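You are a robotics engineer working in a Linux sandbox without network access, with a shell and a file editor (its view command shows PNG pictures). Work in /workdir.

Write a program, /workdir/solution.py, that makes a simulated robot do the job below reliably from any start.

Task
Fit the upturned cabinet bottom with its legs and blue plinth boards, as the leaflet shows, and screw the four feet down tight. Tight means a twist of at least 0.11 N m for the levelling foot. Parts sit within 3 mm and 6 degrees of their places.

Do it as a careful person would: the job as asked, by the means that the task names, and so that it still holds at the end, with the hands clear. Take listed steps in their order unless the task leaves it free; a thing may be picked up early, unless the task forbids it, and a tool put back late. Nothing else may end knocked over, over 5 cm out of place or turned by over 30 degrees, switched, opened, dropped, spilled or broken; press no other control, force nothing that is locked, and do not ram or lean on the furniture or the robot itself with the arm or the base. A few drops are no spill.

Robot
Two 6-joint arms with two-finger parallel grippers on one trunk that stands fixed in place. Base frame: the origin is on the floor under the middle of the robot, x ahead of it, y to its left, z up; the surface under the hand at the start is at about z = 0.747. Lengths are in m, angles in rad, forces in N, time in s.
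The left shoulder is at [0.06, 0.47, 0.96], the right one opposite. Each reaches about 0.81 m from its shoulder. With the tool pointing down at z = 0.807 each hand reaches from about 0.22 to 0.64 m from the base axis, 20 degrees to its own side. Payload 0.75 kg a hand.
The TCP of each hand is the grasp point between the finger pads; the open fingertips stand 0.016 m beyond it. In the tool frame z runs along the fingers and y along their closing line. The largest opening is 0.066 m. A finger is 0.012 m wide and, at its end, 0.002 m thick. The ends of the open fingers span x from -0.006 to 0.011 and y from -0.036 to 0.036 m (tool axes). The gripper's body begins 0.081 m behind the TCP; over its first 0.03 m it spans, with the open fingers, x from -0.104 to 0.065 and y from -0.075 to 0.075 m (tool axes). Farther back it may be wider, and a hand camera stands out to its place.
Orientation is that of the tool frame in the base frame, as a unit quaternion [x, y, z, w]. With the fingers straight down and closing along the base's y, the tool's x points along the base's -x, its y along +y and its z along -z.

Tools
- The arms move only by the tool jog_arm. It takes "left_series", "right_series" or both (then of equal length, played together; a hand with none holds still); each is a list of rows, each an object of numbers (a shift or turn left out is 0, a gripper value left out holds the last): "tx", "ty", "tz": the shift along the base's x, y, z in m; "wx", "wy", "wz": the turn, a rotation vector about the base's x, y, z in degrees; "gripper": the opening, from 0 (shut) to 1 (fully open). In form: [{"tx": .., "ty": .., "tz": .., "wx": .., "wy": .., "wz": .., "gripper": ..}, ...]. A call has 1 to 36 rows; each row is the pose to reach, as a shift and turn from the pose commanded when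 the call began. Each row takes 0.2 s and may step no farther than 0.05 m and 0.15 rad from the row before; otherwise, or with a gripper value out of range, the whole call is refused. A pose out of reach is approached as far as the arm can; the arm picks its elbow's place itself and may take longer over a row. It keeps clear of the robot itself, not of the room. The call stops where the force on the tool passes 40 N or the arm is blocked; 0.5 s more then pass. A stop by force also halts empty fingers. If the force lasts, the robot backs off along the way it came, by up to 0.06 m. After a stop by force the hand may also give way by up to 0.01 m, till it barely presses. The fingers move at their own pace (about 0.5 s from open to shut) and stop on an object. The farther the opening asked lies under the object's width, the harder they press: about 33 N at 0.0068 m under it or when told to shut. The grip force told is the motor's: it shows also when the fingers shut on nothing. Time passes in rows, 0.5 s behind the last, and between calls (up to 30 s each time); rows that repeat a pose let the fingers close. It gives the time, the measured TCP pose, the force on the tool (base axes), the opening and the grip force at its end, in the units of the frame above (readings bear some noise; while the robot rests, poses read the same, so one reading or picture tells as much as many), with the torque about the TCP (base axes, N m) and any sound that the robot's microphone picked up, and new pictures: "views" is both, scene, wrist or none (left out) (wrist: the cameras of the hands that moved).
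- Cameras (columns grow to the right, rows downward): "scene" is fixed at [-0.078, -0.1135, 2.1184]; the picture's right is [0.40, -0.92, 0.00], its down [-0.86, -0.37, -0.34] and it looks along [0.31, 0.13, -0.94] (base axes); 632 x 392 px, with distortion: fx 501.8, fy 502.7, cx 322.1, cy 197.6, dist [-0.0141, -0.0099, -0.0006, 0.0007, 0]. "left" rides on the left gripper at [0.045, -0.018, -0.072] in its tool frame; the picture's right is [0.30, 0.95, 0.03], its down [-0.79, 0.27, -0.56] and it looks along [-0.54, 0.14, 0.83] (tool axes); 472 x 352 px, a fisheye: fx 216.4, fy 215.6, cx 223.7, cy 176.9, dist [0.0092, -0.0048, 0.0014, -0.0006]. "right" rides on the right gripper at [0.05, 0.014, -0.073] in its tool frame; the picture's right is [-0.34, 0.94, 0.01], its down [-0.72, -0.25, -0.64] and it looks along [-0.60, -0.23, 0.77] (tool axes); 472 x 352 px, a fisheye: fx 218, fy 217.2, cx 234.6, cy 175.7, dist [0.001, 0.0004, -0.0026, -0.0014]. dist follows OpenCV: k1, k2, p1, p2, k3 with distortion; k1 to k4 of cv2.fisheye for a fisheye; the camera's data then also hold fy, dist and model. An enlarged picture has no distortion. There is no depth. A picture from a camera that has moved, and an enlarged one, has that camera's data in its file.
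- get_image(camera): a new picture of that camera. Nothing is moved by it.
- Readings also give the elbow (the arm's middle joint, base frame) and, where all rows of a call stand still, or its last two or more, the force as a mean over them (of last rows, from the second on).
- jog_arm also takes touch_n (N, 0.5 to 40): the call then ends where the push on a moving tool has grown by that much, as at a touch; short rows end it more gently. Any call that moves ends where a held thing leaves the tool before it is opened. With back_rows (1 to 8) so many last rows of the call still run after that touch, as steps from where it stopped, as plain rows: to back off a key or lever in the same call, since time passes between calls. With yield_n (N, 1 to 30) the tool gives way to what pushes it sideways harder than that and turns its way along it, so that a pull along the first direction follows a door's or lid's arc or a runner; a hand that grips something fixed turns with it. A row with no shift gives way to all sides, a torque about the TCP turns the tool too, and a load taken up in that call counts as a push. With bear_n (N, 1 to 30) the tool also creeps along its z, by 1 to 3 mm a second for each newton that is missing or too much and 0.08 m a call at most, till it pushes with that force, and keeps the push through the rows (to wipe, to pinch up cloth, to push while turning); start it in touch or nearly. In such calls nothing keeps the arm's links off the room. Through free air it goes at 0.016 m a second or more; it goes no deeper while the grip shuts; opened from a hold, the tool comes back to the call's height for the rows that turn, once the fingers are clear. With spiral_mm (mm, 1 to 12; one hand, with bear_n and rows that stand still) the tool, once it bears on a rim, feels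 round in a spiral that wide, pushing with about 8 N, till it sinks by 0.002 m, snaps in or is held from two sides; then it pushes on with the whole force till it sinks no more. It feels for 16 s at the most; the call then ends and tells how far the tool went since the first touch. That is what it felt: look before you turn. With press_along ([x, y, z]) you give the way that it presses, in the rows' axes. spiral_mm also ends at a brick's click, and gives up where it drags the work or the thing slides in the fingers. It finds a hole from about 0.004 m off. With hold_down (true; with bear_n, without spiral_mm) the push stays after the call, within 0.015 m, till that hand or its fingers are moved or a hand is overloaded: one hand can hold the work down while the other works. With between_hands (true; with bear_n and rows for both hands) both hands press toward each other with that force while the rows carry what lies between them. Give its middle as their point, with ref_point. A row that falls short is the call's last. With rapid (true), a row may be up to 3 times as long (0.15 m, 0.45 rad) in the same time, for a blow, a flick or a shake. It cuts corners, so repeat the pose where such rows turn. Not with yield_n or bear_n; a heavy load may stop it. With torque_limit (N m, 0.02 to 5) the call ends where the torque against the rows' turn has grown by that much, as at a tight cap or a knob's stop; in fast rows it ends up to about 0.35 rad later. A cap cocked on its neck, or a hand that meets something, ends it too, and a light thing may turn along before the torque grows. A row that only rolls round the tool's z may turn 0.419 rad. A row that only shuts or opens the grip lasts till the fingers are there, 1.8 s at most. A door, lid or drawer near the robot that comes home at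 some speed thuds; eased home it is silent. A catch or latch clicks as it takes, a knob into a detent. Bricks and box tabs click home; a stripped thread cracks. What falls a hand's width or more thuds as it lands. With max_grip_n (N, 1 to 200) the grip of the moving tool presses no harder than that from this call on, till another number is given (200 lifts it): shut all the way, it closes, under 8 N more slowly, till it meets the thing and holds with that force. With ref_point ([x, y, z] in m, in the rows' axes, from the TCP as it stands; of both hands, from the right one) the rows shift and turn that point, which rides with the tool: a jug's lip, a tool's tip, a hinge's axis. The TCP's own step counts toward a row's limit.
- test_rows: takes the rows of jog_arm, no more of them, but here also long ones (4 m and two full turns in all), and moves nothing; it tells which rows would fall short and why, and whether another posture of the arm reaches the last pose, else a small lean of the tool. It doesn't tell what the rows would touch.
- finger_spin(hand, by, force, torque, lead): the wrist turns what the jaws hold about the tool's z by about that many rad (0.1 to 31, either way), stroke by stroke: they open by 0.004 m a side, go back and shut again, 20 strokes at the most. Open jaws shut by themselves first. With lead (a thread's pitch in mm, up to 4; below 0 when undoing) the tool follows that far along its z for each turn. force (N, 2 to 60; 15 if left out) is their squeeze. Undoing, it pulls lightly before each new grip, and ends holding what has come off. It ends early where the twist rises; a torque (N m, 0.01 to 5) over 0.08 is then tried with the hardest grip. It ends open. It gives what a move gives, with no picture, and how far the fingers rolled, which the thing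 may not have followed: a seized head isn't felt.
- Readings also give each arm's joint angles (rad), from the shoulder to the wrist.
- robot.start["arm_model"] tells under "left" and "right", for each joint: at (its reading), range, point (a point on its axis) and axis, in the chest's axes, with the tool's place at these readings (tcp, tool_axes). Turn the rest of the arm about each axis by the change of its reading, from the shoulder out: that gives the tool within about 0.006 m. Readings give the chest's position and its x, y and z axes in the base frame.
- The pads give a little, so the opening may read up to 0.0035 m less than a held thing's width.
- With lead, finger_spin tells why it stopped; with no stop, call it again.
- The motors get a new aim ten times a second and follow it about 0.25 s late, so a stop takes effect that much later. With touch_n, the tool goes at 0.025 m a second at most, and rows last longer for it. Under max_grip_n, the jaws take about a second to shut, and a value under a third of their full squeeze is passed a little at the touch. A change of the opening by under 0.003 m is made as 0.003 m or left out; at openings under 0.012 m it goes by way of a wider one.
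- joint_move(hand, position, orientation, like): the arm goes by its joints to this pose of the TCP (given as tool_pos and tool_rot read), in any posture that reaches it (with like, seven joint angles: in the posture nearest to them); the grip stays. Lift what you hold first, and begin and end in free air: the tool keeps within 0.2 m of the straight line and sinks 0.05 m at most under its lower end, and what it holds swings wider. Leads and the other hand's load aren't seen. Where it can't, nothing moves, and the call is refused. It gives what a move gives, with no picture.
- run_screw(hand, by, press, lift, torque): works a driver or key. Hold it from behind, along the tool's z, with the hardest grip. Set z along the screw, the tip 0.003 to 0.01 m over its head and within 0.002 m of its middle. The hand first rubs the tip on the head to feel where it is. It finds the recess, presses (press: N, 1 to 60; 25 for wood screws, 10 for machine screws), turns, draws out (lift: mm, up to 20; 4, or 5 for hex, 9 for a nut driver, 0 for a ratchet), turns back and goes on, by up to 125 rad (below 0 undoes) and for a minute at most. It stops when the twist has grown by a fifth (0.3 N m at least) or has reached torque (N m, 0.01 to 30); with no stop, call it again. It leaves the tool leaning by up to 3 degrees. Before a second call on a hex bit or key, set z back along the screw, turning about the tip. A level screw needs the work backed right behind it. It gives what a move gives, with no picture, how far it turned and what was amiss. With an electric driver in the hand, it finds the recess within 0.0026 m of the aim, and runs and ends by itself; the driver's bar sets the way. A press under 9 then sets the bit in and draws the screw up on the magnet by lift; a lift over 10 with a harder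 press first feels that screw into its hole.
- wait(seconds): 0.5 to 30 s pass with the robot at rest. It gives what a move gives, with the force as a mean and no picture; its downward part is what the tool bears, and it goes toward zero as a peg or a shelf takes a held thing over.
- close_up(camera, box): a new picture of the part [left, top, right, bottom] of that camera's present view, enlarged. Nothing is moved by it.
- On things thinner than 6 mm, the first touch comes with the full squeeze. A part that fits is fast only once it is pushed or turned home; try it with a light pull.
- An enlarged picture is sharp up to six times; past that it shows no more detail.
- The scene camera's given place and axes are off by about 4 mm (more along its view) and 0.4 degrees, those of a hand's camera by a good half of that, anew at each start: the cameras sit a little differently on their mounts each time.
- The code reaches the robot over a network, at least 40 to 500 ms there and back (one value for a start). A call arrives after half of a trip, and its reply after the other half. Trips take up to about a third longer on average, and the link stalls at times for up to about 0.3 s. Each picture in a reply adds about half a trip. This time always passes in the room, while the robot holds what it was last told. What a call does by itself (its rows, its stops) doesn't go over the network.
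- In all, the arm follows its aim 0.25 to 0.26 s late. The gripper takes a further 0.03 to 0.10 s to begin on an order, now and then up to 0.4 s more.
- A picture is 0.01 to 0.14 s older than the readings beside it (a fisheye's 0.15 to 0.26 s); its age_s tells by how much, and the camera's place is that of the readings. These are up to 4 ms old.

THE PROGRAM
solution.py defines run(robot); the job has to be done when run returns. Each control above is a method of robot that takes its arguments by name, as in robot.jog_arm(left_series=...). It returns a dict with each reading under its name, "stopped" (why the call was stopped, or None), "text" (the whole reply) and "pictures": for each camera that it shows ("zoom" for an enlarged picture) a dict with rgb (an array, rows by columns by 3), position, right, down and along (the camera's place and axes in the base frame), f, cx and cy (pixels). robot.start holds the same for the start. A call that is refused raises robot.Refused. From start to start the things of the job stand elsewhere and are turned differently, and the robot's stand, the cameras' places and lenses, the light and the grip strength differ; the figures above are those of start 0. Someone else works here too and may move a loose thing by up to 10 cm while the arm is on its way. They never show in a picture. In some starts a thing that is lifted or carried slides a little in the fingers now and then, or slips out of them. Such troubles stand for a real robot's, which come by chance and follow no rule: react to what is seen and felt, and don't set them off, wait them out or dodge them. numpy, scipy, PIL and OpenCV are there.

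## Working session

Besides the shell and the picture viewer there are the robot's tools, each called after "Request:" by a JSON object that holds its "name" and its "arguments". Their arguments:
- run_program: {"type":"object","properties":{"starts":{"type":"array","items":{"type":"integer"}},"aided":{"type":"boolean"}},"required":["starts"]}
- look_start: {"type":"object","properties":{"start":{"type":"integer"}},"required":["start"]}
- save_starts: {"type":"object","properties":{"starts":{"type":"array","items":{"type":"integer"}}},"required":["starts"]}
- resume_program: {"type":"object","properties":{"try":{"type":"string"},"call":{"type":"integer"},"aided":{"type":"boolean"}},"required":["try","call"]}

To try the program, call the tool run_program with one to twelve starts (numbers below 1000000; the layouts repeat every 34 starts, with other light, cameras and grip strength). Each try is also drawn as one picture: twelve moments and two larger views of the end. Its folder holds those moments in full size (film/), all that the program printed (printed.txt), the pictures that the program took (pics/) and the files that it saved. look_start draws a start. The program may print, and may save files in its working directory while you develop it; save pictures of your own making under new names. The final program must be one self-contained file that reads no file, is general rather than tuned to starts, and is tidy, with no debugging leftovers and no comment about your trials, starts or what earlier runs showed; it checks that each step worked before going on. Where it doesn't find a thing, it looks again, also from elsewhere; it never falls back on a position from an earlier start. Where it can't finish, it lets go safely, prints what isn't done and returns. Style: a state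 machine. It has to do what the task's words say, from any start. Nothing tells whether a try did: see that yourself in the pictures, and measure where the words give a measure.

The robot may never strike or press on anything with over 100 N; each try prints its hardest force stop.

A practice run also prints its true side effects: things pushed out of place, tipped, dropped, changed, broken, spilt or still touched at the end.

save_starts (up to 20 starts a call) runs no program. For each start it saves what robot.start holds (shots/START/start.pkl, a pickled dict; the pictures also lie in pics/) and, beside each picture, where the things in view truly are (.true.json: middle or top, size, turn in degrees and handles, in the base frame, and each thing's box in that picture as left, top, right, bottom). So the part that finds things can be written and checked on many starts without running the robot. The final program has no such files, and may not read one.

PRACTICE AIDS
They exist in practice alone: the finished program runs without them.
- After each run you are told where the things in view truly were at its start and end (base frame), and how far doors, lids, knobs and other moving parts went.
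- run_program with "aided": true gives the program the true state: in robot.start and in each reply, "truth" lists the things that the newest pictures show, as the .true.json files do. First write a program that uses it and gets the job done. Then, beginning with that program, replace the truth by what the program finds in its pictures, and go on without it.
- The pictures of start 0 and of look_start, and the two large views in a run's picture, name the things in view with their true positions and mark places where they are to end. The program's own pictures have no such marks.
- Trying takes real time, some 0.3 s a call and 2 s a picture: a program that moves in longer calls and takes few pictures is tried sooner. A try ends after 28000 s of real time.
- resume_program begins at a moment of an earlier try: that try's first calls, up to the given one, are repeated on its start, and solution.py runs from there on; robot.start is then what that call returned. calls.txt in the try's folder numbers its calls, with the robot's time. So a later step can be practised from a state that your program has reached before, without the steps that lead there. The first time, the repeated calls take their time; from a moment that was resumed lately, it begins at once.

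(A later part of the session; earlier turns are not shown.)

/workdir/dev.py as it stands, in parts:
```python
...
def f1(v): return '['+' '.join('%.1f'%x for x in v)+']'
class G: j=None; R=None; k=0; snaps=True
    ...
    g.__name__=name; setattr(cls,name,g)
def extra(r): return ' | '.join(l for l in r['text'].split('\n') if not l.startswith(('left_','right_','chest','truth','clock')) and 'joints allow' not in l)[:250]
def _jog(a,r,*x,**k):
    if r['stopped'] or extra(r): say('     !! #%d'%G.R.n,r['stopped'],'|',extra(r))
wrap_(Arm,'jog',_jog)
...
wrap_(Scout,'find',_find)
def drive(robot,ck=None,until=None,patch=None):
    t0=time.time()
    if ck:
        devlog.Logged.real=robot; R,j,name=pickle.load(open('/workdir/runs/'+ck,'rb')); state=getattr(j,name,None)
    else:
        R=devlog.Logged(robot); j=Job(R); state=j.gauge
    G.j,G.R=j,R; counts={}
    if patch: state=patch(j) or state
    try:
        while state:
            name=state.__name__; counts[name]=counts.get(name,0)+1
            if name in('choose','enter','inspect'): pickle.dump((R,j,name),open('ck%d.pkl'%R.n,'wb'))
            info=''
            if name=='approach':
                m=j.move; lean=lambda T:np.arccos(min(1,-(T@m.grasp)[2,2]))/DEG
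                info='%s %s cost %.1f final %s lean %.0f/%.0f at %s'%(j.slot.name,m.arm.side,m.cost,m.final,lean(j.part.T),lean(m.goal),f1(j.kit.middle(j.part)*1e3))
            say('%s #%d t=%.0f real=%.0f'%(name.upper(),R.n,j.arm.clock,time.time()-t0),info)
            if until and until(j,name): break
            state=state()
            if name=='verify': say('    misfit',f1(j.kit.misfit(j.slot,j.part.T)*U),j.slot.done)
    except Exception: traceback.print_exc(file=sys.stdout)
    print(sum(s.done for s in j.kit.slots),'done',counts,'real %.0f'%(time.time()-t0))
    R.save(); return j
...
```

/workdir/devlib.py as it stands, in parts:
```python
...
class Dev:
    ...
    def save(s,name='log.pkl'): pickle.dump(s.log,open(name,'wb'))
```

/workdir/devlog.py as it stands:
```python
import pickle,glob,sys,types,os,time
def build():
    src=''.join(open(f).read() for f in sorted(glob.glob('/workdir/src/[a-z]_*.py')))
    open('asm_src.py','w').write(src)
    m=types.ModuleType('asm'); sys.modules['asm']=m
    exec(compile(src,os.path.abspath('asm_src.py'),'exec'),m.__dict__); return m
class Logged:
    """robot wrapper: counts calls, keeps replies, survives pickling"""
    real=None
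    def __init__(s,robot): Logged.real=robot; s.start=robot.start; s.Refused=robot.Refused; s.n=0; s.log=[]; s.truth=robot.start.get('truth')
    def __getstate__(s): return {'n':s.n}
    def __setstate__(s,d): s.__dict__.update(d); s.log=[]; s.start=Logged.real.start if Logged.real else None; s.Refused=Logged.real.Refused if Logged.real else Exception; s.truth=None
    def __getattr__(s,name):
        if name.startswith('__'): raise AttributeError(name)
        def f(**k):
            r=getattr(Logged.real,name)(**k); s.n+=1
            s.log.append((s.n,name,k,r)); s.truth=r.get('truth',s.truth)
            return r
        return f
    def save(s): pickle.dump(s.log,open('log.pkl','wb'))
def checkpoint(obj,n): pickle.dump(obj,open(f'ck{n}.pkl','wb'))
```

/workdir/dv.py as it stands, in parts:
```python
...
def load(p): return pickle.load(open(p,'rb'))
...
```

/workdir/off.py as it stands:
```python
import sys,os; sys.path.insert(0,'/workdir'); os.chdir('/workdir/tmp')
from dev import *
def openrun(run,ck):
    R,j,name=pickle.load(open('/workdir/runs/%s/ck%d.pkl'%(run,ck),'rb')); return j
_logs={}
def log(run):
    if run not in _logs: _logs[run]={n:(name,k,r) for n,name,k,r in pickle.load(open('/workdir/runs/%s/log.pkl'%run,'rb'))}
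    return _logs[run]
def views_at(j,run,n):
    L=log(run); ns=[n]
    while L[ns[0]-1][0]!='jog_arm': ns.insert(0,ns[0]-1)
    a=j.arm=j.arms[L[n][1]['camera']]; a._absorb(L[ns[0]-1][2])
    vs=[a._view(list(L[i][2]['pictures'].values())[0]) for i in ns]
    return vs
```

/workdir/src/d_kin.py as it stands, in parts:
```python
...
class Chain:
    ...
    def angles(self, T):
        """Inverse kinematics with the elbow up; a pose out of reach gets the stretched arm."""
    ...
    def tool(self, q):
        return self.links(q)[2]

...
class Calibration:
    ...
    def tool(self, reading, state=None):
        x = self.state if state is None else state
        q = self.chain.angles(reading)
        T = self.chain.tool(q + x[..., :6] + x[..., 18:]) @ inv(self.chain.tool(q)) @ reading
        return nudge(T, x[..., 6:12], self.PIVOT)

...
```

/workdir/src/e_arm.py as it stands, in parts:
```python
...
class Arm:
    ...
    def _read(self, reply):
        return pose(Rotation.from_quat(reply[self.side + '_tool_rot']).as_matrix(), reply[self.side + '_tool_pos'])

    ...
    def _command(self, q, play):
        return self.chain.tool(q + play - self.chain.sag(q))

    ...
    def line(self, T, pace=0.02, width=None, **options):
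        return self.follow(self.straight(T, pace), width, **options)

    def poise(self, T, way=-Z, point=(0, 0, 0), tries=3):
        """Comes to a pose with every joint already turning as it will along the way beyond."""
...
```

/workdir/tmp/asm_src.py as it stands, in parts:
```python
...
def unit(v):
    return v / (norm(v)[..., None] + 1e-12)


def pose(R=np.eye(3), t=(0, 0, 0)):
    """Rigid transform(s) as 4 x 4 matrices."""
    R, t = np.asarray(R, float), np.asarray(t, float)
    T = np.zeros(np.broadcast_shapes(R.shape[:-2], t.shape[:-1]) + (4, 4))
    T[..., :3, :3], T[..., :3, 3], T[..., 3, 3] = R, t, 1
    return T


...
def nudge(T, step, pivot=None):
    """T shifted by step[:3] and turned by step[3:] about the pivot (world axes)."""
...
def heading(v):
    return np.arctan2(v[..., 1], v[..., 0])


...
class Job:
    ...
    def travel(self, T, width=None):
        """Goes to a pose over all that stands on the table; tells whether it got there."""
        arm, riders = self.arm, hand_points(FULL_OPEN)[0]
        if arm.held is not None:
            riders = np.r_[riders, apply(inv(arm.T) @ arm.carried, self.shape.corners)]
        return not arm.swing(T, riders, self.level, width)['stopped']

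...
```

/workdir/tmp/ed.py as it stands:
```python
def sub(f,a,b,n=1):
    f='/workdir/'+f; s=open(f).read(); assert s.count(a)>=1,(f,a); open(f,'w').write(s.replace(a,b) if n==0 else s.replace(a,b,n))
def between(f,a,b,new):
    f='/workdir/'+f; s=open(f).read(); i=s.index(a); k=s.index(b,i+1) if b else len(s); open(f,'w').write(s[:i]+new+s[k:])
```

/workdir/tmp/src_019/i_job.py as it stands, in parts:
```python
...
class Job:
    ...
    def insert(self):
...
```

```bash
cd /workdir && cat > tmp/w2.py <<'EOF'
from ed import *
sub('dev.py',"('left_','right_','chest','truth','clock')","('left_','right_','chest','truth','clock','stops so far')")
sub('dev.py',"r['stopped'],'|',extra(r))","extra(r)[:150])")
sub('dev.py',"def drive(robot,ck=None,until=None,patch=None):","def drive(robot,ck=None,until=None,patch=None,cap=4200,stall=700):")
sub('dev.py',"            if until and until(j,name): break\n","""            if until and until(j,name): break
            nd=sum(s.done for s in j.kit.slots)
            if nd!=mark[0]: mark=(nd,time.time())
            if time.time()-t0>cap or time.time()-mark[1]>stall*(1+(nd>11)): print('DEV ABORT',name,R.n); break
""")
sub('dev.py',"counts={}","counts={}; mark=(-1,0)")
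EOF
cd tmp; python w2.py; cat > a1.py <<'EOF'
from off import *
L=log('023_start0'); j=openrun('023_start0',550)
print(os.path.getsize('/workdir/runs/023_start0/log.pkl'))
out=[]
for n in sorted(L):
    name,k,r=L[n]
    if name=='jog_arm': out.append((n,k,{a:b for a,b in r.items() if a!='pictures'}))
pickle.dump(out,open('jogs23.pkl','wb'))
a=j.arms['left']; prev=None
np.set_printoptions(precision=1)
for n,k,r in out:
    if 'left_series' not in k: continue
    T=a._read(r)
    if prev is not None and 537<=n<=583:
        l=k['left_series'][-1]; s=np.array([l[c] for c in('tx','ty','tz','wx','wy','wz')])*[1,1,1,DEG,DEG,DEG]
        q=a.chain.angles(prev); C=a._command(q,0)
        print(n,len(k['left_series']),'cmd',f1((a.chain.angles(nudge(C,s))-a.chain.angles(C))*1e3),'got',f1((a.chain.angles(T)-q)*1e3),'F',f1(r['left_force']),'t%.1f'%r['clock'])
    prev=T
EOF
python a1.py
```

```text
329795402
537 6 cmd [-1.2 4.5 2.8 -0.7 -0.4 -1.4] got [-2.5 12.5 20.0 -1.1 -9.2 -0.3] F [-1.0 1.2 1.2] t951.8
540 1 cmd [-0.1 0.0 0.1 2.6 -7.4 -17.4] got [0.5 -3.0 -4.2 3.9 -3.7 -10.1] F [1.7 -1.0 2.5] t953.8
541 1 cmd [0.1 -0.0 -0.0 -8.4 1.8 18.3] got [0.1 -0.0 0.0 -7.2 -0.2 9.4] F [-1.4 1.0 0.8] t954.5
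542 1 cmd [-0.1 -0.0 -0.0 8.3 0.9 -14.7] got [-0.6 0.0 1.8 3.2 3.3 -1.1] F [-5.1 2.9 0.5] t955.3
543 2 cmd [0.0 -1.8 5.1 0.0 -8.9 0.0] got [0.9 -7.5 -0.2 -1.9 1.0 1.2] F [-7.1 5.7 0.8] t956.3
544 1 cmd [-0.0 0.0 0.0 1.6 -9.2 -2.1] got [-0.6 -1.8 -2.6 7.9 -9.1 -12.5] F [-5.4 3.5 1.5] t957.0
545 1 cmd [0.1 0.0 0.0 -9.7 4.5 21.5] got [0.5 0.1 3.0 -10.9 -5.2 19.4] F [5.4 -4.3 1.5] t957.8
546 1 cmd [-0.1 -0.0 -0.0 10.0 4.4 -21.0] got [-0.1 1.5 3.3 8.2 -0.1 -12.1] F [-0.3 -0.3 1.4] t958.6
547 2 cmd [0.0 -2.3 5.9 0.0 -10.2 -0.0] got [0.1 0.3 0.5 0.0 -0.2 0.1] F [-2.1 1.1 1.7] t959.5
548 2 cmd [0.0 -5.2 -7.0 0.0 7.3 0.6] got [-0.6 -1.3 -2.5 1.7 0.1 -0.9] F [-0.6 0.2 2.4] t960.5
549 3 cmd [-4.9 16.8 -9.7 -0.6 2.4 4.7] got [0.9 0.4 -3.3 -2.3 7.5 1.2] F [-4.5 4.7 -3.1] t961.7
550 2 cmd [5.4 17.6 -25.8 -4.6 29.8 7.2] got [-0.8 6.0 -17.1 0.6 20.3 -1.1] F [-0.3 0.1 -3.4] t962.6
551 6 cmd [0.9 -23.4 21.9 -0.6 -10.5 4.9] got [1.5 9.5 13.3 -8.1 -12.9 7.2] F [2.0 -2.0 2.8] t964.4
552 6 cmd [-0.3 -5.5 -1.1 2.0 2.4 -1.3] got [0.9 0.9 5.7 1.6 1.3 3.2] F [1.4 -1.0 2.4] t966.2
553 6 cmd [-0.9 -6.3 -5.3 1.0 1.5 -3.6] got [-0.8 -16.1 -14.0 4.7 9.1 -8.5] F [-3.4 1.2 2.2] t967.9
556 1 cmd [-0.0 -0.0 0.0 -10.0 -4.2 1.2] got [0.8 2.5 3.9 -11.5 -8.3 5.1] F [0.4 -1.3 1.7] t969.8
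557 1 cmd [-0.1 0.1 0.0 9.5 3.3 -13.7] got [0.0 -1.5 3.2 9.4 -1.2 -3.9] F [3.3 -3.0 1.4] t970.5
558 1 cmd [0.1 -0.1 -0.0 -9.7 -3.9 14.3] got [-0.1 -5.0 -1.1 -5.9 9.3 0.7] F [-10.8 7.4 -1.0] t971.3
559 1 cmd [0.0 0.0 0.1 5.9 -12.3 1.8] got [0.1 1.6 3.0 4.3 -13.5 6.6] F [-8.5 5.4 0.0] t972.1
560 1 cmd [-0.1 -0.0 -0.0 -7.6 -1.4 -17.0] got [-0.1 1.5 2.1 -6.8 -3.6 -7.9] F [-7.5 5.6 -0.7] t972.9
561 1 cmd [0.1 0.0 0.0 8.1 2.5 15.5] got [0.8 -2.9 -8.4 2.9 6.2 8.4] F [-6.2 3.7 0.1] t973.8
562 2 cmd [0.0 -2.2 6.1 -0.1 -10.3 0.1] got [-0.1 -2.0 -3.5 1.3 -11.2 -2.1] F [1.2 -1.0 2.0] t974.8
563 2 cmd [-0.0 -5.6 -2.9 0.2 6.8 0.1] got [-0.4 0.8 6.2 1.7 -6.5 1.3] F [0.3 -1.7 2.7] t975.8
564 2 cmd [-0.0 -1.6 5.2 0.0 -4.2 0.1] got [-0.0 0.1 0.9 1.1 0.9 -0.2] F [-3.3 1.2 6.8] t976.7
565 3 cmd [-5.1 18.5 -13.4 2.2 -9.9 -7.3] got [0.3 1.0 0.8 -0.3 -11.5 1.2] F [4.2 -2.5 1.1] t977.9
566 2 cmd [3.1 18.8 -22.3 -2.7 11.9 6.9] got [-0.1 5.1 -16.9 -0.3 10.3 -2.9] F [-1.0 1.2 -4.2] t978.9
567 6 cmd [0.5 -21.1 23.8 4.3 20.3 -3.9] got [-5.0 6.8 7.8 6.1 23.4 -12.3] F [-2.2 0.8 1.7] t980.6
568 6 cmd [2.6 -1.6 3.9 -4.4 0.8 6.2] got [3.4 -0.8 -0.7 -7.7 2.6 13.4] F [1.4 -2.8 3.0] t982.4
569 6 cmd [0.1 -1.1 4.4 1.4 -1.0 -3.1] got [-1.5 -0.1 5.5 -0.8 -3.0 -8.3] F [1.6 -1.3 2.2] t984.1
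572 1 cmd [-0.0 0.0 -0.0 10.0 3.6 -2.1] got [1.9 -5.1 0.5 10.4 6.9 0.5] F [-1.5 0.4 1.4] t986.0
573 1 cmd [0.0 0.0 0.0 -9.3 -9.2 4.2] got [-0.1 0.0 1.9 -0.9 -10.8 0.1] F [0.5 -1.8 1.7] t986.8
574 1 cmd [0.0 0.0 -0.0 -3.5 3.5 2.1] got [0.2 -0.4 0.1 -6.7 3.9 7.5] F [-3.0 4.0 0.5] t987.5
575 2 cmd [0.0 -1.1 3.1 0.0 -6.2 -0.0] got [0.0 0.0 0.0 0.0 0.0 0.0] F [-0.1 -1.4 1.4] t988.5
576 2 cmd [0.0 -2.6 0.5 0.6 3.4 0.1] got [-0.2 -0.2 6.7 -0.0 -6.9 -0.1] F [2.6 -2.6 1.4] t989.5
577 1 cmd [-0.1 -0.0 0.0 7.9 -5.7 -17.0] got [0.2 -4.2 -3.1 4.4 -1.6 -8.7] F [2.9 -2.6 1.1] t990.2
578 1 cmd [0.1 -0.0 -0.0 -6.2 -0.1 16.1] got [-0.0 -0.8 -1.8 0.5 5.4 4.3] F [-6.8 5.3 0.2] t991.0
579 1 cmd [-0.0 -0.0 -0.0 -1.8 -3.7 -2.0] got [-0.2 1.5 2.3 -3.9 -3.2 0.4] F [-5.2 3.8 0.6] t991.8
580 2 cmd [0.0 -2.3 6.0 0.0 -8.2 0.1] got [-0.3 -0.0 -0.2 0.8 -9.8 -0.3] F [0.5 -1.6 2.4] t992.7
581 2 cmd [0.0 -5.6 -3.4 1.0 6.9 0.7] got [0.4 -2.6 2.4 -2.9 1.6 0.9] F [-1.7 1.0 1.5] t993.7
582 2 cmd [0.0 -2.4 8.1 0.2 -7.6 0.6] got [1.3 -0.5 7.5 -1.1 -9.7 1.6] F [0.7 -1.1 2.3] t994.6
583 2 cmd [0.0 -2.0 4.8 0.2 -6.4 0.7] got [-0.5 -0.4 0.8 1.7 -2.4 -0.8] F [6.6 -6.2 9.7] t995.6
```

```bash
cd /workdir/tmp && cat > a2.py <<'EOF'
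from off import *
J=pickle.load(open('jogs23.pkl','rb')); j=openrun('023_start0',550)
a=j.arms['right']; C=None; D=[]
for n,k,r in J:
    T=a._read(r)
    if 'right_series' in k and C is not None:
        S=np.array([[l[c] for c in('tx','ty','tz','wx','wy','wz')] for l in k['right_series']])*[1,1,1,DEG,DEG,DEG]
        Cs=nudge(C,S); C=Cs[-1]; q=a.chain.angles(T)
        if not r['stopped']: D.append(dict(n=n,t=r['clock'],q=q,c=a.chain.angles(Cs)+a.chain.sag(q),F=np.array(r['right_force']),M=np.array(r['right_torque']),ex=extra(r),ja=r['right_joint angles'],grip='gripper' in k['right_series'][0],T=T,C=C))
    if r['stopped'] or 'out of reach' in r['text']: C=T if r['stopped'] else None
pickle.dump(D,open('D23.pkl','wb'))
print(len(D))
from PIL import ImageDraw
import itertools
W=Image.new('RGB',(1500,900),'white'); d=ImageDraw.Draw(W)
sel=D[40:190]
for i in range(6):
    y0=75+150*i; d.line([(0,y0),(1500,y0)],fill='gray')
    for s in (-10,10): d.line([(0,y0+4*s),(1500,y0+4*s)],fill=(220,220,220))
    pts=[(10*m,y0-4e3*np.clip((x['q']-x['c'][-1])[i],-.018,.018)) for m,x in enumerate(sel)]
    d.line(pts,fill='blue')
    for p,x in zip(pts,sel): d.ellipse([p[0]-2,p[1]-2,p[0]+2,p[1]+2],fill='red' if x['F'][2]>6 else 'green')
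W.save('m.png')
for x in D[:40]: print(x['n'],len(x['c']),'%.1f'%x['t'],'G' if x['grip'] else ' ',f1(x['c'][-1]*1e3),f1((x['q']-x['c'][-1])*1e3),f1(x['F']))
EOF
python a2.py
```

```text
2957
650 36 1195.7 G [880.6 1257.3 1813.8 -155.6 816.4 568.6] [-2.7 20.7 -3.9 -6.7 -3.4 3.4] [1.5 -0.4 2.3]
651 3 1196.8 G [876.3 1137.2 1887.8 -190.1 624.6 614.6] [2.0 25.5 1.7 -13.1 -3.3 11.6] [0.5 0.7 1.6]
653 6 1199.0   [886.3 1082.9 1902.4 -219.2 566.2 647.4] [-4.5 24.1 10.0 -10.6 -8.5 9.3] [-1.9 -2.4 0.7]
654 6 1200.8   [888.8 1084.3 1897.7 -222.8 569.0 650.9] [-3.1 28.2 4.1 -10.1 -6.0 12.2] [1.0 -0.1 2.5]
656 6 1202.9   [894.4 1090.4 1900.6 -240.5 579.4 665.0] [-5.4 28.5 4.7 -5.3 -7.6 0.3] [0.6 0.7 2.5]
658 1 1204.0   [894.2 1090.4 1900.6 -226.9 576.5 666.6] [-0.9 26.0 4.4 -21.3 -6.7 17.5] [1.8 0.7 1.9]
659 4 1205.3   [882.1 1010.8 1916.0 -267.4 483.7 705.9] [7.9 25.4 4.8 -17.8 -10.5 16.3] [0.9 1.5 1.7]
660 2 1206.5 G [882.1 1010.8 1916.0 -267.4 483.7 705.9] [7.0 24.2 4.1 -23.8 -7.6 24.2] [-1.8 -2.2 4.7]
661 5 1208.1   [888.7 1133.1 1878.0 -219.6 606.0 642.6] [0.2 2.5 13.2 -22.4 -6.0 25.4] [0.0 -0.5 -4.0]
662 36 1216.0   [918.4 448.0 443.3 -191.0 1390.9 804.4] [-2.6 9.9 8.3 -11.6 -7.2 -1.6] [4.5 5.3 0.5]
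665 6 1218.9   [915.3 404.0 458.5 -172.0 1370.6 819.3] [-3.4 34.7 26.2 -10.2 -23.7 0.2] [2.7 1.6 1.7]
666 7 1220.8   [915.4 402.6 446.6 -173.2 1381.9 818.8] [-4.0 40.7 42.1 -9.1 -34.4 2.1] [2.4 3.0 1.3]
669 1 1222.7   [915.3 402.8 446.9 -167.1 1380.4 830.5] [-2.4 37.2 38.0 -13.6 -21.7 -1.2] [-4.3 -6.3 -0.2]
670 1 1223.5   [915.3 402.9 446.9 -177.3 1370.1 832.3] [-2.7 37.3 39.8 -10.9 -23.5 2.9] [-2.4 -2.8 0.5]
671 1 1224.3   [915.4 402.6 446.5 -170.9 1370.2 816.4] [-1.9 37.0 40.1 -10.5 -25.5 6.9] [-1.1 -1.5 0.2]
672 1 1225.1   [915.4 402.8 446.8 -182.3 1373.3 836.6] [-2.6 36.4 36.3 -11.5 -20.3 2.7] [-6.8 -9.9 -0.6]
673 1 1225.9   [915.4 402.6 446.5 -170.6 1367.8 815.4] [-2.1 34.1 31.6 -18.8 -17.4 17.8] [-8.1 -12.3 -2.4]
674 1 1226.6   [915.4 402.6 446.4 -169.3 1372.7 811.7] [-1.4 34.5 32.9 -12.0 -23.3 11.2] [-2.2 -4.4 1.6]
675 2 1227.6   [915.3 402.0 455.4 -172.3 1361.3 825.2] [-1.9 33.7 22.2 -9.2 -17.3 -4.4] [0.7 0.5 1.7]
676 2 1228.6   [915.3 395.9 439.4 -168.1 1369.5 816.3] [-1.3 41.1 44.9 -15.1 -26.2 8.0] [-7.8 -9.9 -0.9]
677 2 1229.5   [915.3 394.2 456.5 -167.8 1364.5 818.6] [-2.0 38.4 32.4 -13.0 -20.5 5.4] [-5.1 -7.9 0.3]
678 2 1230.5   [915.1 401.5 469.8 -173.4 1344.7 826.8] [-3.4 30.8 24.6 -12.8 -16.2 -1.7] [4.8 5.1 6.4]
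679 2 1231.5   [915.1 392.6 472.5 -169.9 1343.1 826.9] [-2.9 44.3 32.2 -20.3 -25.2 2.8] [5.6 5.9 9.1]
680 5 1233.2   [930.9 271.2 219.5 -225.4 1531.7 1168.5] [-1.5 43.3 46.0 -14.4 -22.6 1.2] [-3.3 -5.4 -1.0]
681 3 1234.4   [925.8 281.4 204.8 -229.0 1538.3 1161.8] [4.8 31.8 49.8 -13.3 -23.0 7.2] [4.4 6.2 0.7]
682 2 1235.5 G [925.8 281.4 204.8 -229.0 1538.3 1161.8] [5.0 30.3 40.3 -13.7 -22.2 8.3] [3.0 4.9 -0.5]
683 5 1237.1   [931.0 272.9 12.2 -236.1 1690.6 1123.4] [1.3 -6.4 -8.5 -14.7 -4.6 10.6] [0.1 1.2 -3.6]
684 21 1242.2 G [862.1 544.8 540.0 -42.7 1317.9 38.1] [4.9 2.9 14.1 -4.9 -18.5 6.7] [10.9 12.8 0.8]
686 6 1244.3   [864.7 513.9 582.7 -21.6 1268.9 45.6] [-4.7 35.2 18.8 -2.0 -20.0 -5.5] [1.6 0.6 3.3]
687 6 1246.1   [864.7 508.9 581.2 -22.3 1268.7 45.0] [-5.8 34.9 21.3 -2.9 -25.3 -5.5] [0.8 0.6 2.3]
689 1 1247.2   [864.7 508.8 581.2 -19.0 1275.7 46.5] [-5.6 34.3 28.8 2.0 -33.2 -8.4] [2.8 2.9 1.9]
690 4 1248.7   [853.8 488.5 641.2 -19.1 1193.4 34.8] [4.0 37.4 21.2 1.8 -25.1 5.2] [-0.4 0.4 2.7]
691 2 1250.3 G [853.8 488.5 641.2 -19.1 1193.4 34.8] [2.9 37.1 24.1 3.3 -26.3 1.9] [-7.2 -7.2 2.0]
692 13 1254.0   [931.2 342.7 358.2 -228.7 1439.7 1030.9] [-0.3 43.4 42.7 -9.2 -31.2 -0.1] [-7.3 -10.8 -0.2]
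693 3 1255.2   [926.1 361.4 359.7 -222.5 1437.4 1020.3] [5.1 20.8 34.6 -15.4 -26.2 10.2] [5.3 6.7 0.3]
694 2 1256.1 G [926.1 361.4 359.7 -222.5 1437.4 1020.3] [5.6 22.3 37.4 -17.4 -28.5 11.3] [7.3 9.8 1.4]
695 5 1257.7   [931.5 289.8 100.5 -221.2 1625.0 974.3] [0.8 74.0 107.4 -14.5 -53.0 18.2] [-7.2 -9.3 -0.6]
696 24 1263.6 G [732.8 302.2 140.1 352.7 1619.0 -1306.9] [0.1 10.1 24.6 16.1 -9.8 1.4] [-1.4 0.1 -2.2]
698 6 1265.8   [741.0 296.6 122.2 342.0 1619.8 -1311.8] [-9.2 -31.0 -88.9 18.6 49.2 23.4] [-2.0 -1.4 0.4]
699 7 1267.7   [741.1 310.7 203.2 344.7 1573.6 -1329.6] [-9.7 -17.0 -22.6 20.9 13.7 11.0] [10.2 10.3 -0.5]
```

View /workdir/tmp/m.png

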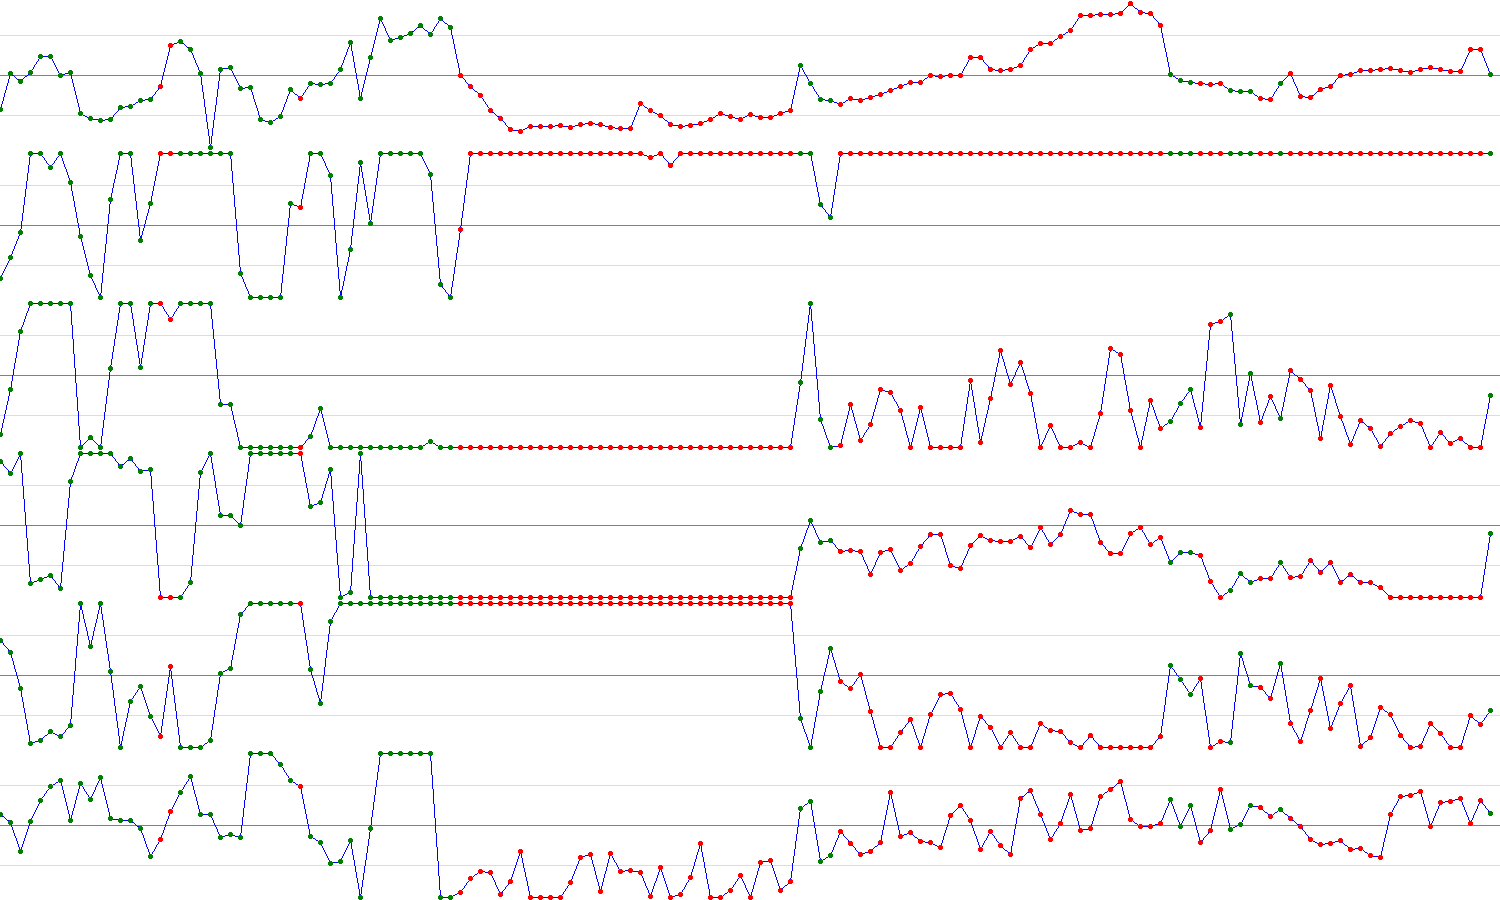

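```bash
cd /workdir && cat >> ex.py <<'EOF'
def e3(robot):
    R=devlog.Logged(robot); j=Job(R); G.R=R; a=j.arms['left']; j.level=0.9
    T=pose(rot(0.3*Z)@DOWN,[0.47,0.14,0.90]); j.travel(T); a.poise(T)
    def series(tag,f,n,**k):
        o=[]
        for i in range(n):
            r=a.jog(np.reshape(f(i),(-1,6)),**k); o.append(np.r_[np.array(r['left_joint angles'])[[0,1,3,4,5,6]]*1e3,np.array(r['left_tool_pos'])*1e3,r['left_force']])
        o=np.array(o); o[:,:9]-=o[0,:9]; print(tag)
        for c,name in enumerate('q1 q2 q3 q4 q5 q6 x y z Fx Fy Fz'.split()): print('  %-3s'%name,' '.join('%4.0f'%v if c<6 or c>8 else '%4.1f'%v for v in o[:,c]))
    def joint(m,d):
        return lambda i: gap(a.command,a.chain.tool(a.chain.angles(a.command)+d*np.eye(6)[m]))
    series('zero',lambda i:np.zeros(6),8)
    series('tiny',lambda i:np.r_[1e-5*(-1)**i,0,0,0,0,0],10)
    series('spin',joint(5,0.01),16)
    series('bend',joint(4,-0.002),20)
    series('roll',joint(3,0.002),20)
    series('down',lambda i:np.r_[0,0,-0.5*MM,0,0,0],24)
    R.save()
EOF
cat > solution.py <<'EOF'
import sys; sys.path.insert(0,'/workdir')
from ex import *
def run(robot): e3(robot)
EOF
```

```text
(no output)
```

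Request:
{"name": "run_program", "arguments": {"starts": [0]}}

```text
start 0: the program ran to its end; ended at 83 s after 101 calls; force stops 0; side effects: none; picture: runs/024_start0/film.png
truly, at the start (base frame, m): leg socket middle [0.515, 0.449, 0.77], turned -85.0 degrees; square leg middle [0.553, 0.06, 0.794], turned -92.0 degrees; leg socket middle [0.305, 0.131, 0.778], turned -99.0 degrees; square leg middle [0.278, 0.242, 0.794], turned 98.0 degrees; leg socket middle [0.515, -0.21, 0.777], turned -133.0 degrees; square leg middle [0.515, -0.136, 0.794], turned 154.0 degrees; leg socket middle [0.267, -0.027, 0.778], turned 163.0 degrees; square leg middle [0.469, -0.136, 0.796], turned 81.0 degrees; long plinth board middle [0.463, 0.269, 0.794], turned -18.0 degrees; short plinth board middle [0.288, -0.247, 0.794], turned 171.0 degrees; long plinth board middle [0.431, 0.355, 0.794], turned -12.0 degrees; short plinth board middle [0.446, -0.273, 0.794], turned 171.0 degrees; levelling foot middle [0.264, -0.175, 0.776], turned -137.0 degrees; levelling foot middle [0.329, -0.185, 0.776], turned -9.0 degrees; levelling foot middle [0.297, -0.287, 0.772], turned -29.0 degrees; levelling foot middle [0.293, 0.055, 0.772], turned 106.0 degrees
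truly, at the end (base frame, m): leg socket middle [0.515, 0.449, 0.77], turned -85.0 degrees; square leg middle [0.553, 0.06, 0.794], turned -92.0 degrees; leg socket middle [0.305, 0.131, 0.778], turned -99.0 degrees; square leg middle [0.278, 0.242, 0.794], turned 98.0 degrees; leg socket middle [0.515, -0.21, 0.777], turned -133.0 degrees; square leg middle [0.515, -0.136, 0.794], turned 154.0 degrees; leg socket middle [0.267, -0.027, 0.778], turned 163.0 degrees; square leg middle [0.469, -0.136, 0.796], turned 81.0 degrees; long plinth board middle [0.463, 0.269, 0.794], turned -18.0 degrees; short plinth board middle [0.288, -0.247, 0.794], turned 171.0 degrees; long plinth board middle [0.431, 0.355, 0.794], turned -12.0 degrees; short plinth board middle [0.446, -0.273, 0.794], turned 171.0 degrees; levelling foot middle [0.264, -0.175, 0.776], turned -137.0 degrees; levelling foot middle [0.329, -0.185, 0.776], turned -9.0 degrees; levelling foot middle [0.297, -0.287, 0.772], turned -29.0 degrees; levelling foot middle [0.293, 0.055, 0.772], turned 106.0 degrees
  0    0    0    0    0    0
  q4     0    0    0   -4   -6   -6   -6  -11  -11  -11  -16  -16  -21  -21  -21  -27  -28  -28  -34  -34
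  q5     0    0    0    0    0    0    0    0    0    0    0    0    0    0    0    0    0    0    0    0
  q6     0    0    0    0    0    0    0    0    0    0    0    0    0    0    0    0    0    0    0    0
  x    0.0  0.1  0.1  0.5  0.7  0.7  0.7  1.5  1.5  1.5  2.1  2.1  2.6  2.7  2.7  3.5  3.5  3.5  4.1  4.1
  y    0.0 -0.1 -0.1  1.0  1.3  1.3  1.2  2.0  2.0  2.0  2.7  2.7  3.4  3.5  3.5  4.2  4.3  4.2  5.4  5.4
  z    0.0  0.0  0.0  0.0  0.0  0.0  0.0 -0.4 -0.4 -0.4 -0.1 -0.1  0.0  0.0  0.0  0.1  0.1  0.1  0.0  0.0
  Fx     3    2    2    2    3    1    0    5    4    5    0    3    0    3    2   -0    3    3    6    3
  Fy    -3   -2   -1   -2   -2   -1    0   -4   -4   -3   -1   -2   -1   -3   -1   -0   -3   -3   -3   -2
  Fz     1    1    2    1    2    0    2    1    2    3    0    1    1    0    1    1    0    2    0    2
down
  q1     0    0    0    0    0    0    0    0    0    0    0    0    0    0    0    0    0    0    0    0    0    0    0    0
  q2     0    0    0    0    0    0    0    0    0    0    0    0    0    0    0    0    0    0    0    0    0    2    2    2
  q3     0    0    0    0    4    4    4    6    6    7    9    9    9    9    9    9    9    9   18   18   18   18   18   21
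  q4     0    0    0    0    0    0    0    0    0    0    0    0    0    0    0    0    0    0    0    0    0    0    0    0
  q5     0   -2   -3   -3   -9   -9  -10  -12  -12  -14  -16  -16  -17  -19  -19  -19  -21  -21  -26  -26  -26  -28  -28  -33
  q6     0    0    0    0    0    0    0    0    0    0    0    0    0    0    0    0    0    0    0    0    0    0    0    0
  x    0.0  0.2  0.4  0.5  0.5  0.5  0.7  0.6  0.6  0.8  0.6  0.6  0.8  1.0  1.0  1.0  1.4  1.4  0.6  0.6  0.6  0.3  0.3  0.4
  y    0.0 -0.2 -0.4 -0.4 -0.5 -0.5 -0.7 -0.7 -0.7 -0.6 -0.5 -0.5 -0.6 -0.8 -0.8 -0.8 -1.1 -1.1 -0.8 -0.8 -0.8 -0.6 -0.6 -0.7
  z    0.0  0.0  0.0  0.0 -1.3 -1.3 -1.3 -1.8 -1.8 -1.8 -2.3 -2.3 -2.5 -2.6 -2.6 -2.6 -2.5 -2.5 -5.2 -5.3 -5.3 -6.1 -6.1 -7.6
  Fx     3    3    3    3    5    4    1    4    4    2    1    2    3    2    1    1    1    1    2    1   -0   -2   -1    3
  Fy    -2   -2   -4   -2   -4   -4   -1   -3   -2   -3   -2   -2   -2   -2   -2   -2   -1   -1   -2    0   -0    0    0   -2
  Fz     0    2    2    2    2    1    2    2    2    1    2    2    3    3    3    3    3    4    2    2    1    1    3    2
```

```bash
cd /workdir && head -52 runs/024_start0/printed.txt | grep -v "F[yz]" | grep -vE "^  q. +(0 +)+0$"
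```

```text
zero
  x    0.0  0.0  0.0  0.0  0.0  0.0  0.0  0.0
  y    0.0  0.0  0.0  0.0  0.0  0.0  0.0  0.0
  z    0.0  0.0  0.0 -0.1 -0.1 -0.1 -0.1 -0.1
  Fx     2    2    0    2    2    1    2    1
tiny
  x    0.0  0.0  0.0  0.0  0.0  0.0  0.0  0.0  0.0  0.0
  y    0.0  0.0  0.0  0.0  0.0  0.0  0.0  0.0  0.0  0.0
  z    0.0  0.0  0.0  0.0  0.0  0.0  0.0  0.0  0.0  0.0
  Fx     2    2    2    1    2    1    2    2    2    2
spin
  q1     0    0    0    0    0   -2   -2   -2   -2   -2   -2   -2   -2   -2   -2   -2
  q2     0    3    5    7    7    7    9    9    9    9    9    9    9   10   10   10
  q3     0   -2   -2   -2   -2   -2   -2   -2   -2   -2   -2   -2   -2   -3   -3   -3
  q4     0   -3   -3   -3   -1    0    0   -1    2   -1   -7   -5   -1   -7   -3    0
  q5     0    6    7   11    6    7   11    7    7    7   11    6    9   11    6    7
  q6     0   -9  -23  -30  -49  -58  -67  -70  -91  -98 -103 -116 -124 -130 -140 -152
  x    0.0 -0.6 -0.9 -1.3 -0.7 -0.8 -1.6 -0.8 -0.9 -0.5 -0.4  0.0 -0.5 -0.1  0.5 -0.3
  y    0.0  1.0  1.4  1.8  1.2  1.5  2.1  2.0  1.9  2.3  3.4  2.7  2.3  3.3  2.2  1.7
  z    0.0 -1.5 -2.5 -2.9 -3.0 -2.9 -4.4 -4.2 -4.2 -4.2 -4.2 -4.2 -4.3 -4.7 -4.4 -4.5
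  Fx    -0   -4   -6   -8   -2   -6   -9   -3   -1   -5   -6   -6   -5   -8   -5   -3
bend
  q3     0    0    0    0    0    0    0    0    0    0    0    0    0    0    0    0    0    1    1    1
  q4     0    0    0    0    0   -2   -2   -2   -2   -2   -2   -2   -4   -4   -4   -5   -5   -5   -5   -5
  q5     0    0    0    4    4    2    2  -14  -14  -12  -12  -16  -17  -17  -17  -19  -19  -33  -35  -35
  q6     0    0   -2   -2   -2   -2   -2   -2   -2   -2   -2   -2   -2   -2   -2   -2   -2   -2   -2   -2
  x    0.0  0.0  0.0 -0.4 -0.4  0.0  0.0  2.5  2.5  2.5  2.5  3.1  3.3  3.3  3.3  3.6  3.6  6.1  6.1  6.1
  y    0.0  0.0  0.1  0.3  0.3  0.4  0.4 -1.3 -1.3 -1.3 -1.3 -1.5 -1.6 -1.6 -1.6 -1.4 -1.4 -3.4 -3.4 -3.4
  z    0.0  0.0  0.0  0.1  0.1  0.1  0.1  0.0  0.0  0.0  0.0  0.0  0.0  0.0  0.0  0.1  0.1  0.0  0.0  0.0
  Fx     1   -2   -4   -8   -7   -5   -6    3    0   -4   -3    0   -6   -6   -7   -8   -7    5    3    3
```

```bash
cd /workdir && python - <<'EOF'
import sys; sys.path.insert(0,'tmp')
from ed import *
between('ex.py',"    series('zero'","    R.save()","""    def again(): a.poise(T,tries=1)
    series('spin +-10',lambda i:np.r_[0,0,0,0,0,0.01*(-1)**i],14); again()
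    series('spin 2',lambda i:np.r_[0,0,0,0,0,0.002],20); again()
    series('spin 40',lambda i:np.r_[0,0,0,0,0,0.04],14); again()
    series('spin 10 x3 rows',lambda i:[np.r_[0,0,0,0,0,0.01]]*3,14); again()
    o=unit((T[:3,3]-a.chain.shoulder)*[1,1,0]); t=np.cross(Z,o)
    series('tang .5',lambda i:np.r_[0.5*MM*t,0,0,0],20); again()
    series('tang 3',lambda i:np.r_[3*MM*t,0,0,0],12); again()
    series('rad .3',lambda i:np.r_[0.3*MM*o,0,0,0],20); again()
    series('rad -.3',lambda i:np.r_[-0.3*MM*o,0,0,0],20); again()
    series('down 1',lambda i:np.r_[0,0,-MM,0,0,0],20); again()
    series('down 3',lambda i:np.r_[0,0,-3*MM,0,0,0],14); again()
    series('pitch 2',lambda i:np.r_[0,0,0,0.002*t],20); again()
    series('bend',joint(4,0.002),20)
""")
sub('ex.py',"enumerate('q1 q2 q3 q4 q5 q6 x y z Fx Fy Fz'.split()): print(","enumerate('q1 q2 q3 q4 q5 q6 r t z Fr'.split()):\n            if abs(o[:,c]).max()>0.25: print(")
sub('ex.py',"np.array(r['left_tool_pos'])*1e3,r['left_force']])","np.array(r['left_tool_pos'])@Q*1e3,r['left_force']@Q])")
sub('ex.py',"j.travel(T); a.poise(T)","j.travel(T); a.poise(T); Q=rot(heading(T[:3,3]-a.chain.shoulder)*Z); sys.stdout=open('out.txt','w',1)")
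EOF
```

```text
(no output)
```

Request:
{"name": "run_program", "arguments": {"starts": [0]}}

```text
start 0: the program ran to its end; ended at 193 s after 221 calls; force stops 0; side effects: none; picture: runs/025_start0/film.png
truly, at the start (base frame, m): leg socket middle [0.515, 0.449, 0.77], turned -85.0 degrees; square leg middle [0.553, 0.06, 0.794], turned -92.0 degrees; leg socket middle [0.305, 0.131, 0.778], turned -99.0 degrees; square leg middle [0.278, 0.242, 0.794], turned 98.0 degrees; leg socket middle [0.515, -0.21, 0.777], turned -133.0 degrees; square leg middle [0.515, -0.136, 0.794], turned 154.0 degrees; leg socket middle [0.267, -0.027, 0.778], turned 163.0 degrees; square leg middle [0.469, -0.136, 0.796], turned 81.0 degrees; long plinth board middle [0.463, 0.269, 0.794], turned -18.0 degrees; short plinth board middle [0.288, -0.247, 0.794], turned 171.0 degrees; long plinth board middle [0.431, 0.355, 0.794], turned -12.0 degrees; short plinth board middle [0.446, -0.273, 0.794], turned 171.0 degrees; levelling foot middle [0.264, -0.175, 0.776], turned -137.0 degrees; levelling foot middle [0.329, -0.185, 0.776], turned -9.0 degrees; levelling foot middle [0.297, -0.287, 0.772], turned -29.0 degrees; levelling foot middle [0.293, 0.055, 0.772], turned 106.0 degrees
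truly, at the end (base frame, m): leg socket middle [0.515, 0.449, 0.77], turned -85.0 degrees; square leg middle [0.553, 0.06, 0.794], turned -92.0 degrees; leg socket middle [0.305, 0.131, 0.778], turned -99.0 degrees; square leg middle [0.278, 0.242, 0.794], turned 98.0 degrees; leg socket middle [0.515, -0.21, 0.777], turned -133.0 degrees; square leg middle [0.515, -0.136, 0.794], turned 154.0 degrees; leg socket middle [0.267, -0.027, 0.778], turned 163.0 degrees; square leg middle [0.469, -0.136, 0.796], turned 81.0 degrees; long plinth board middle [0.463, 0.269, 0.794], turned -18.0 degrees; short plinth board middle [0.288, -0.247, 0.794], turned 171.0 degrees; long plinth board middle [0.431, 0.355, 0.794], turned -12.0 degrees; short plinth board middle [0.446, -0.273, 0.794], turned 171.0 degrees; levelling foot middle [0.264, -0.175, 0.776], turned -137.0 degrees; levelling foot middle [0.329, -0.185, 0.776], turned -9.0 degrees; levelling foot middle [0.297, -0.287, 0.772], turned -29.0 degrees; levelling foot middle [0.293, 0.055, 0.772], turned 106.0 degrees
```

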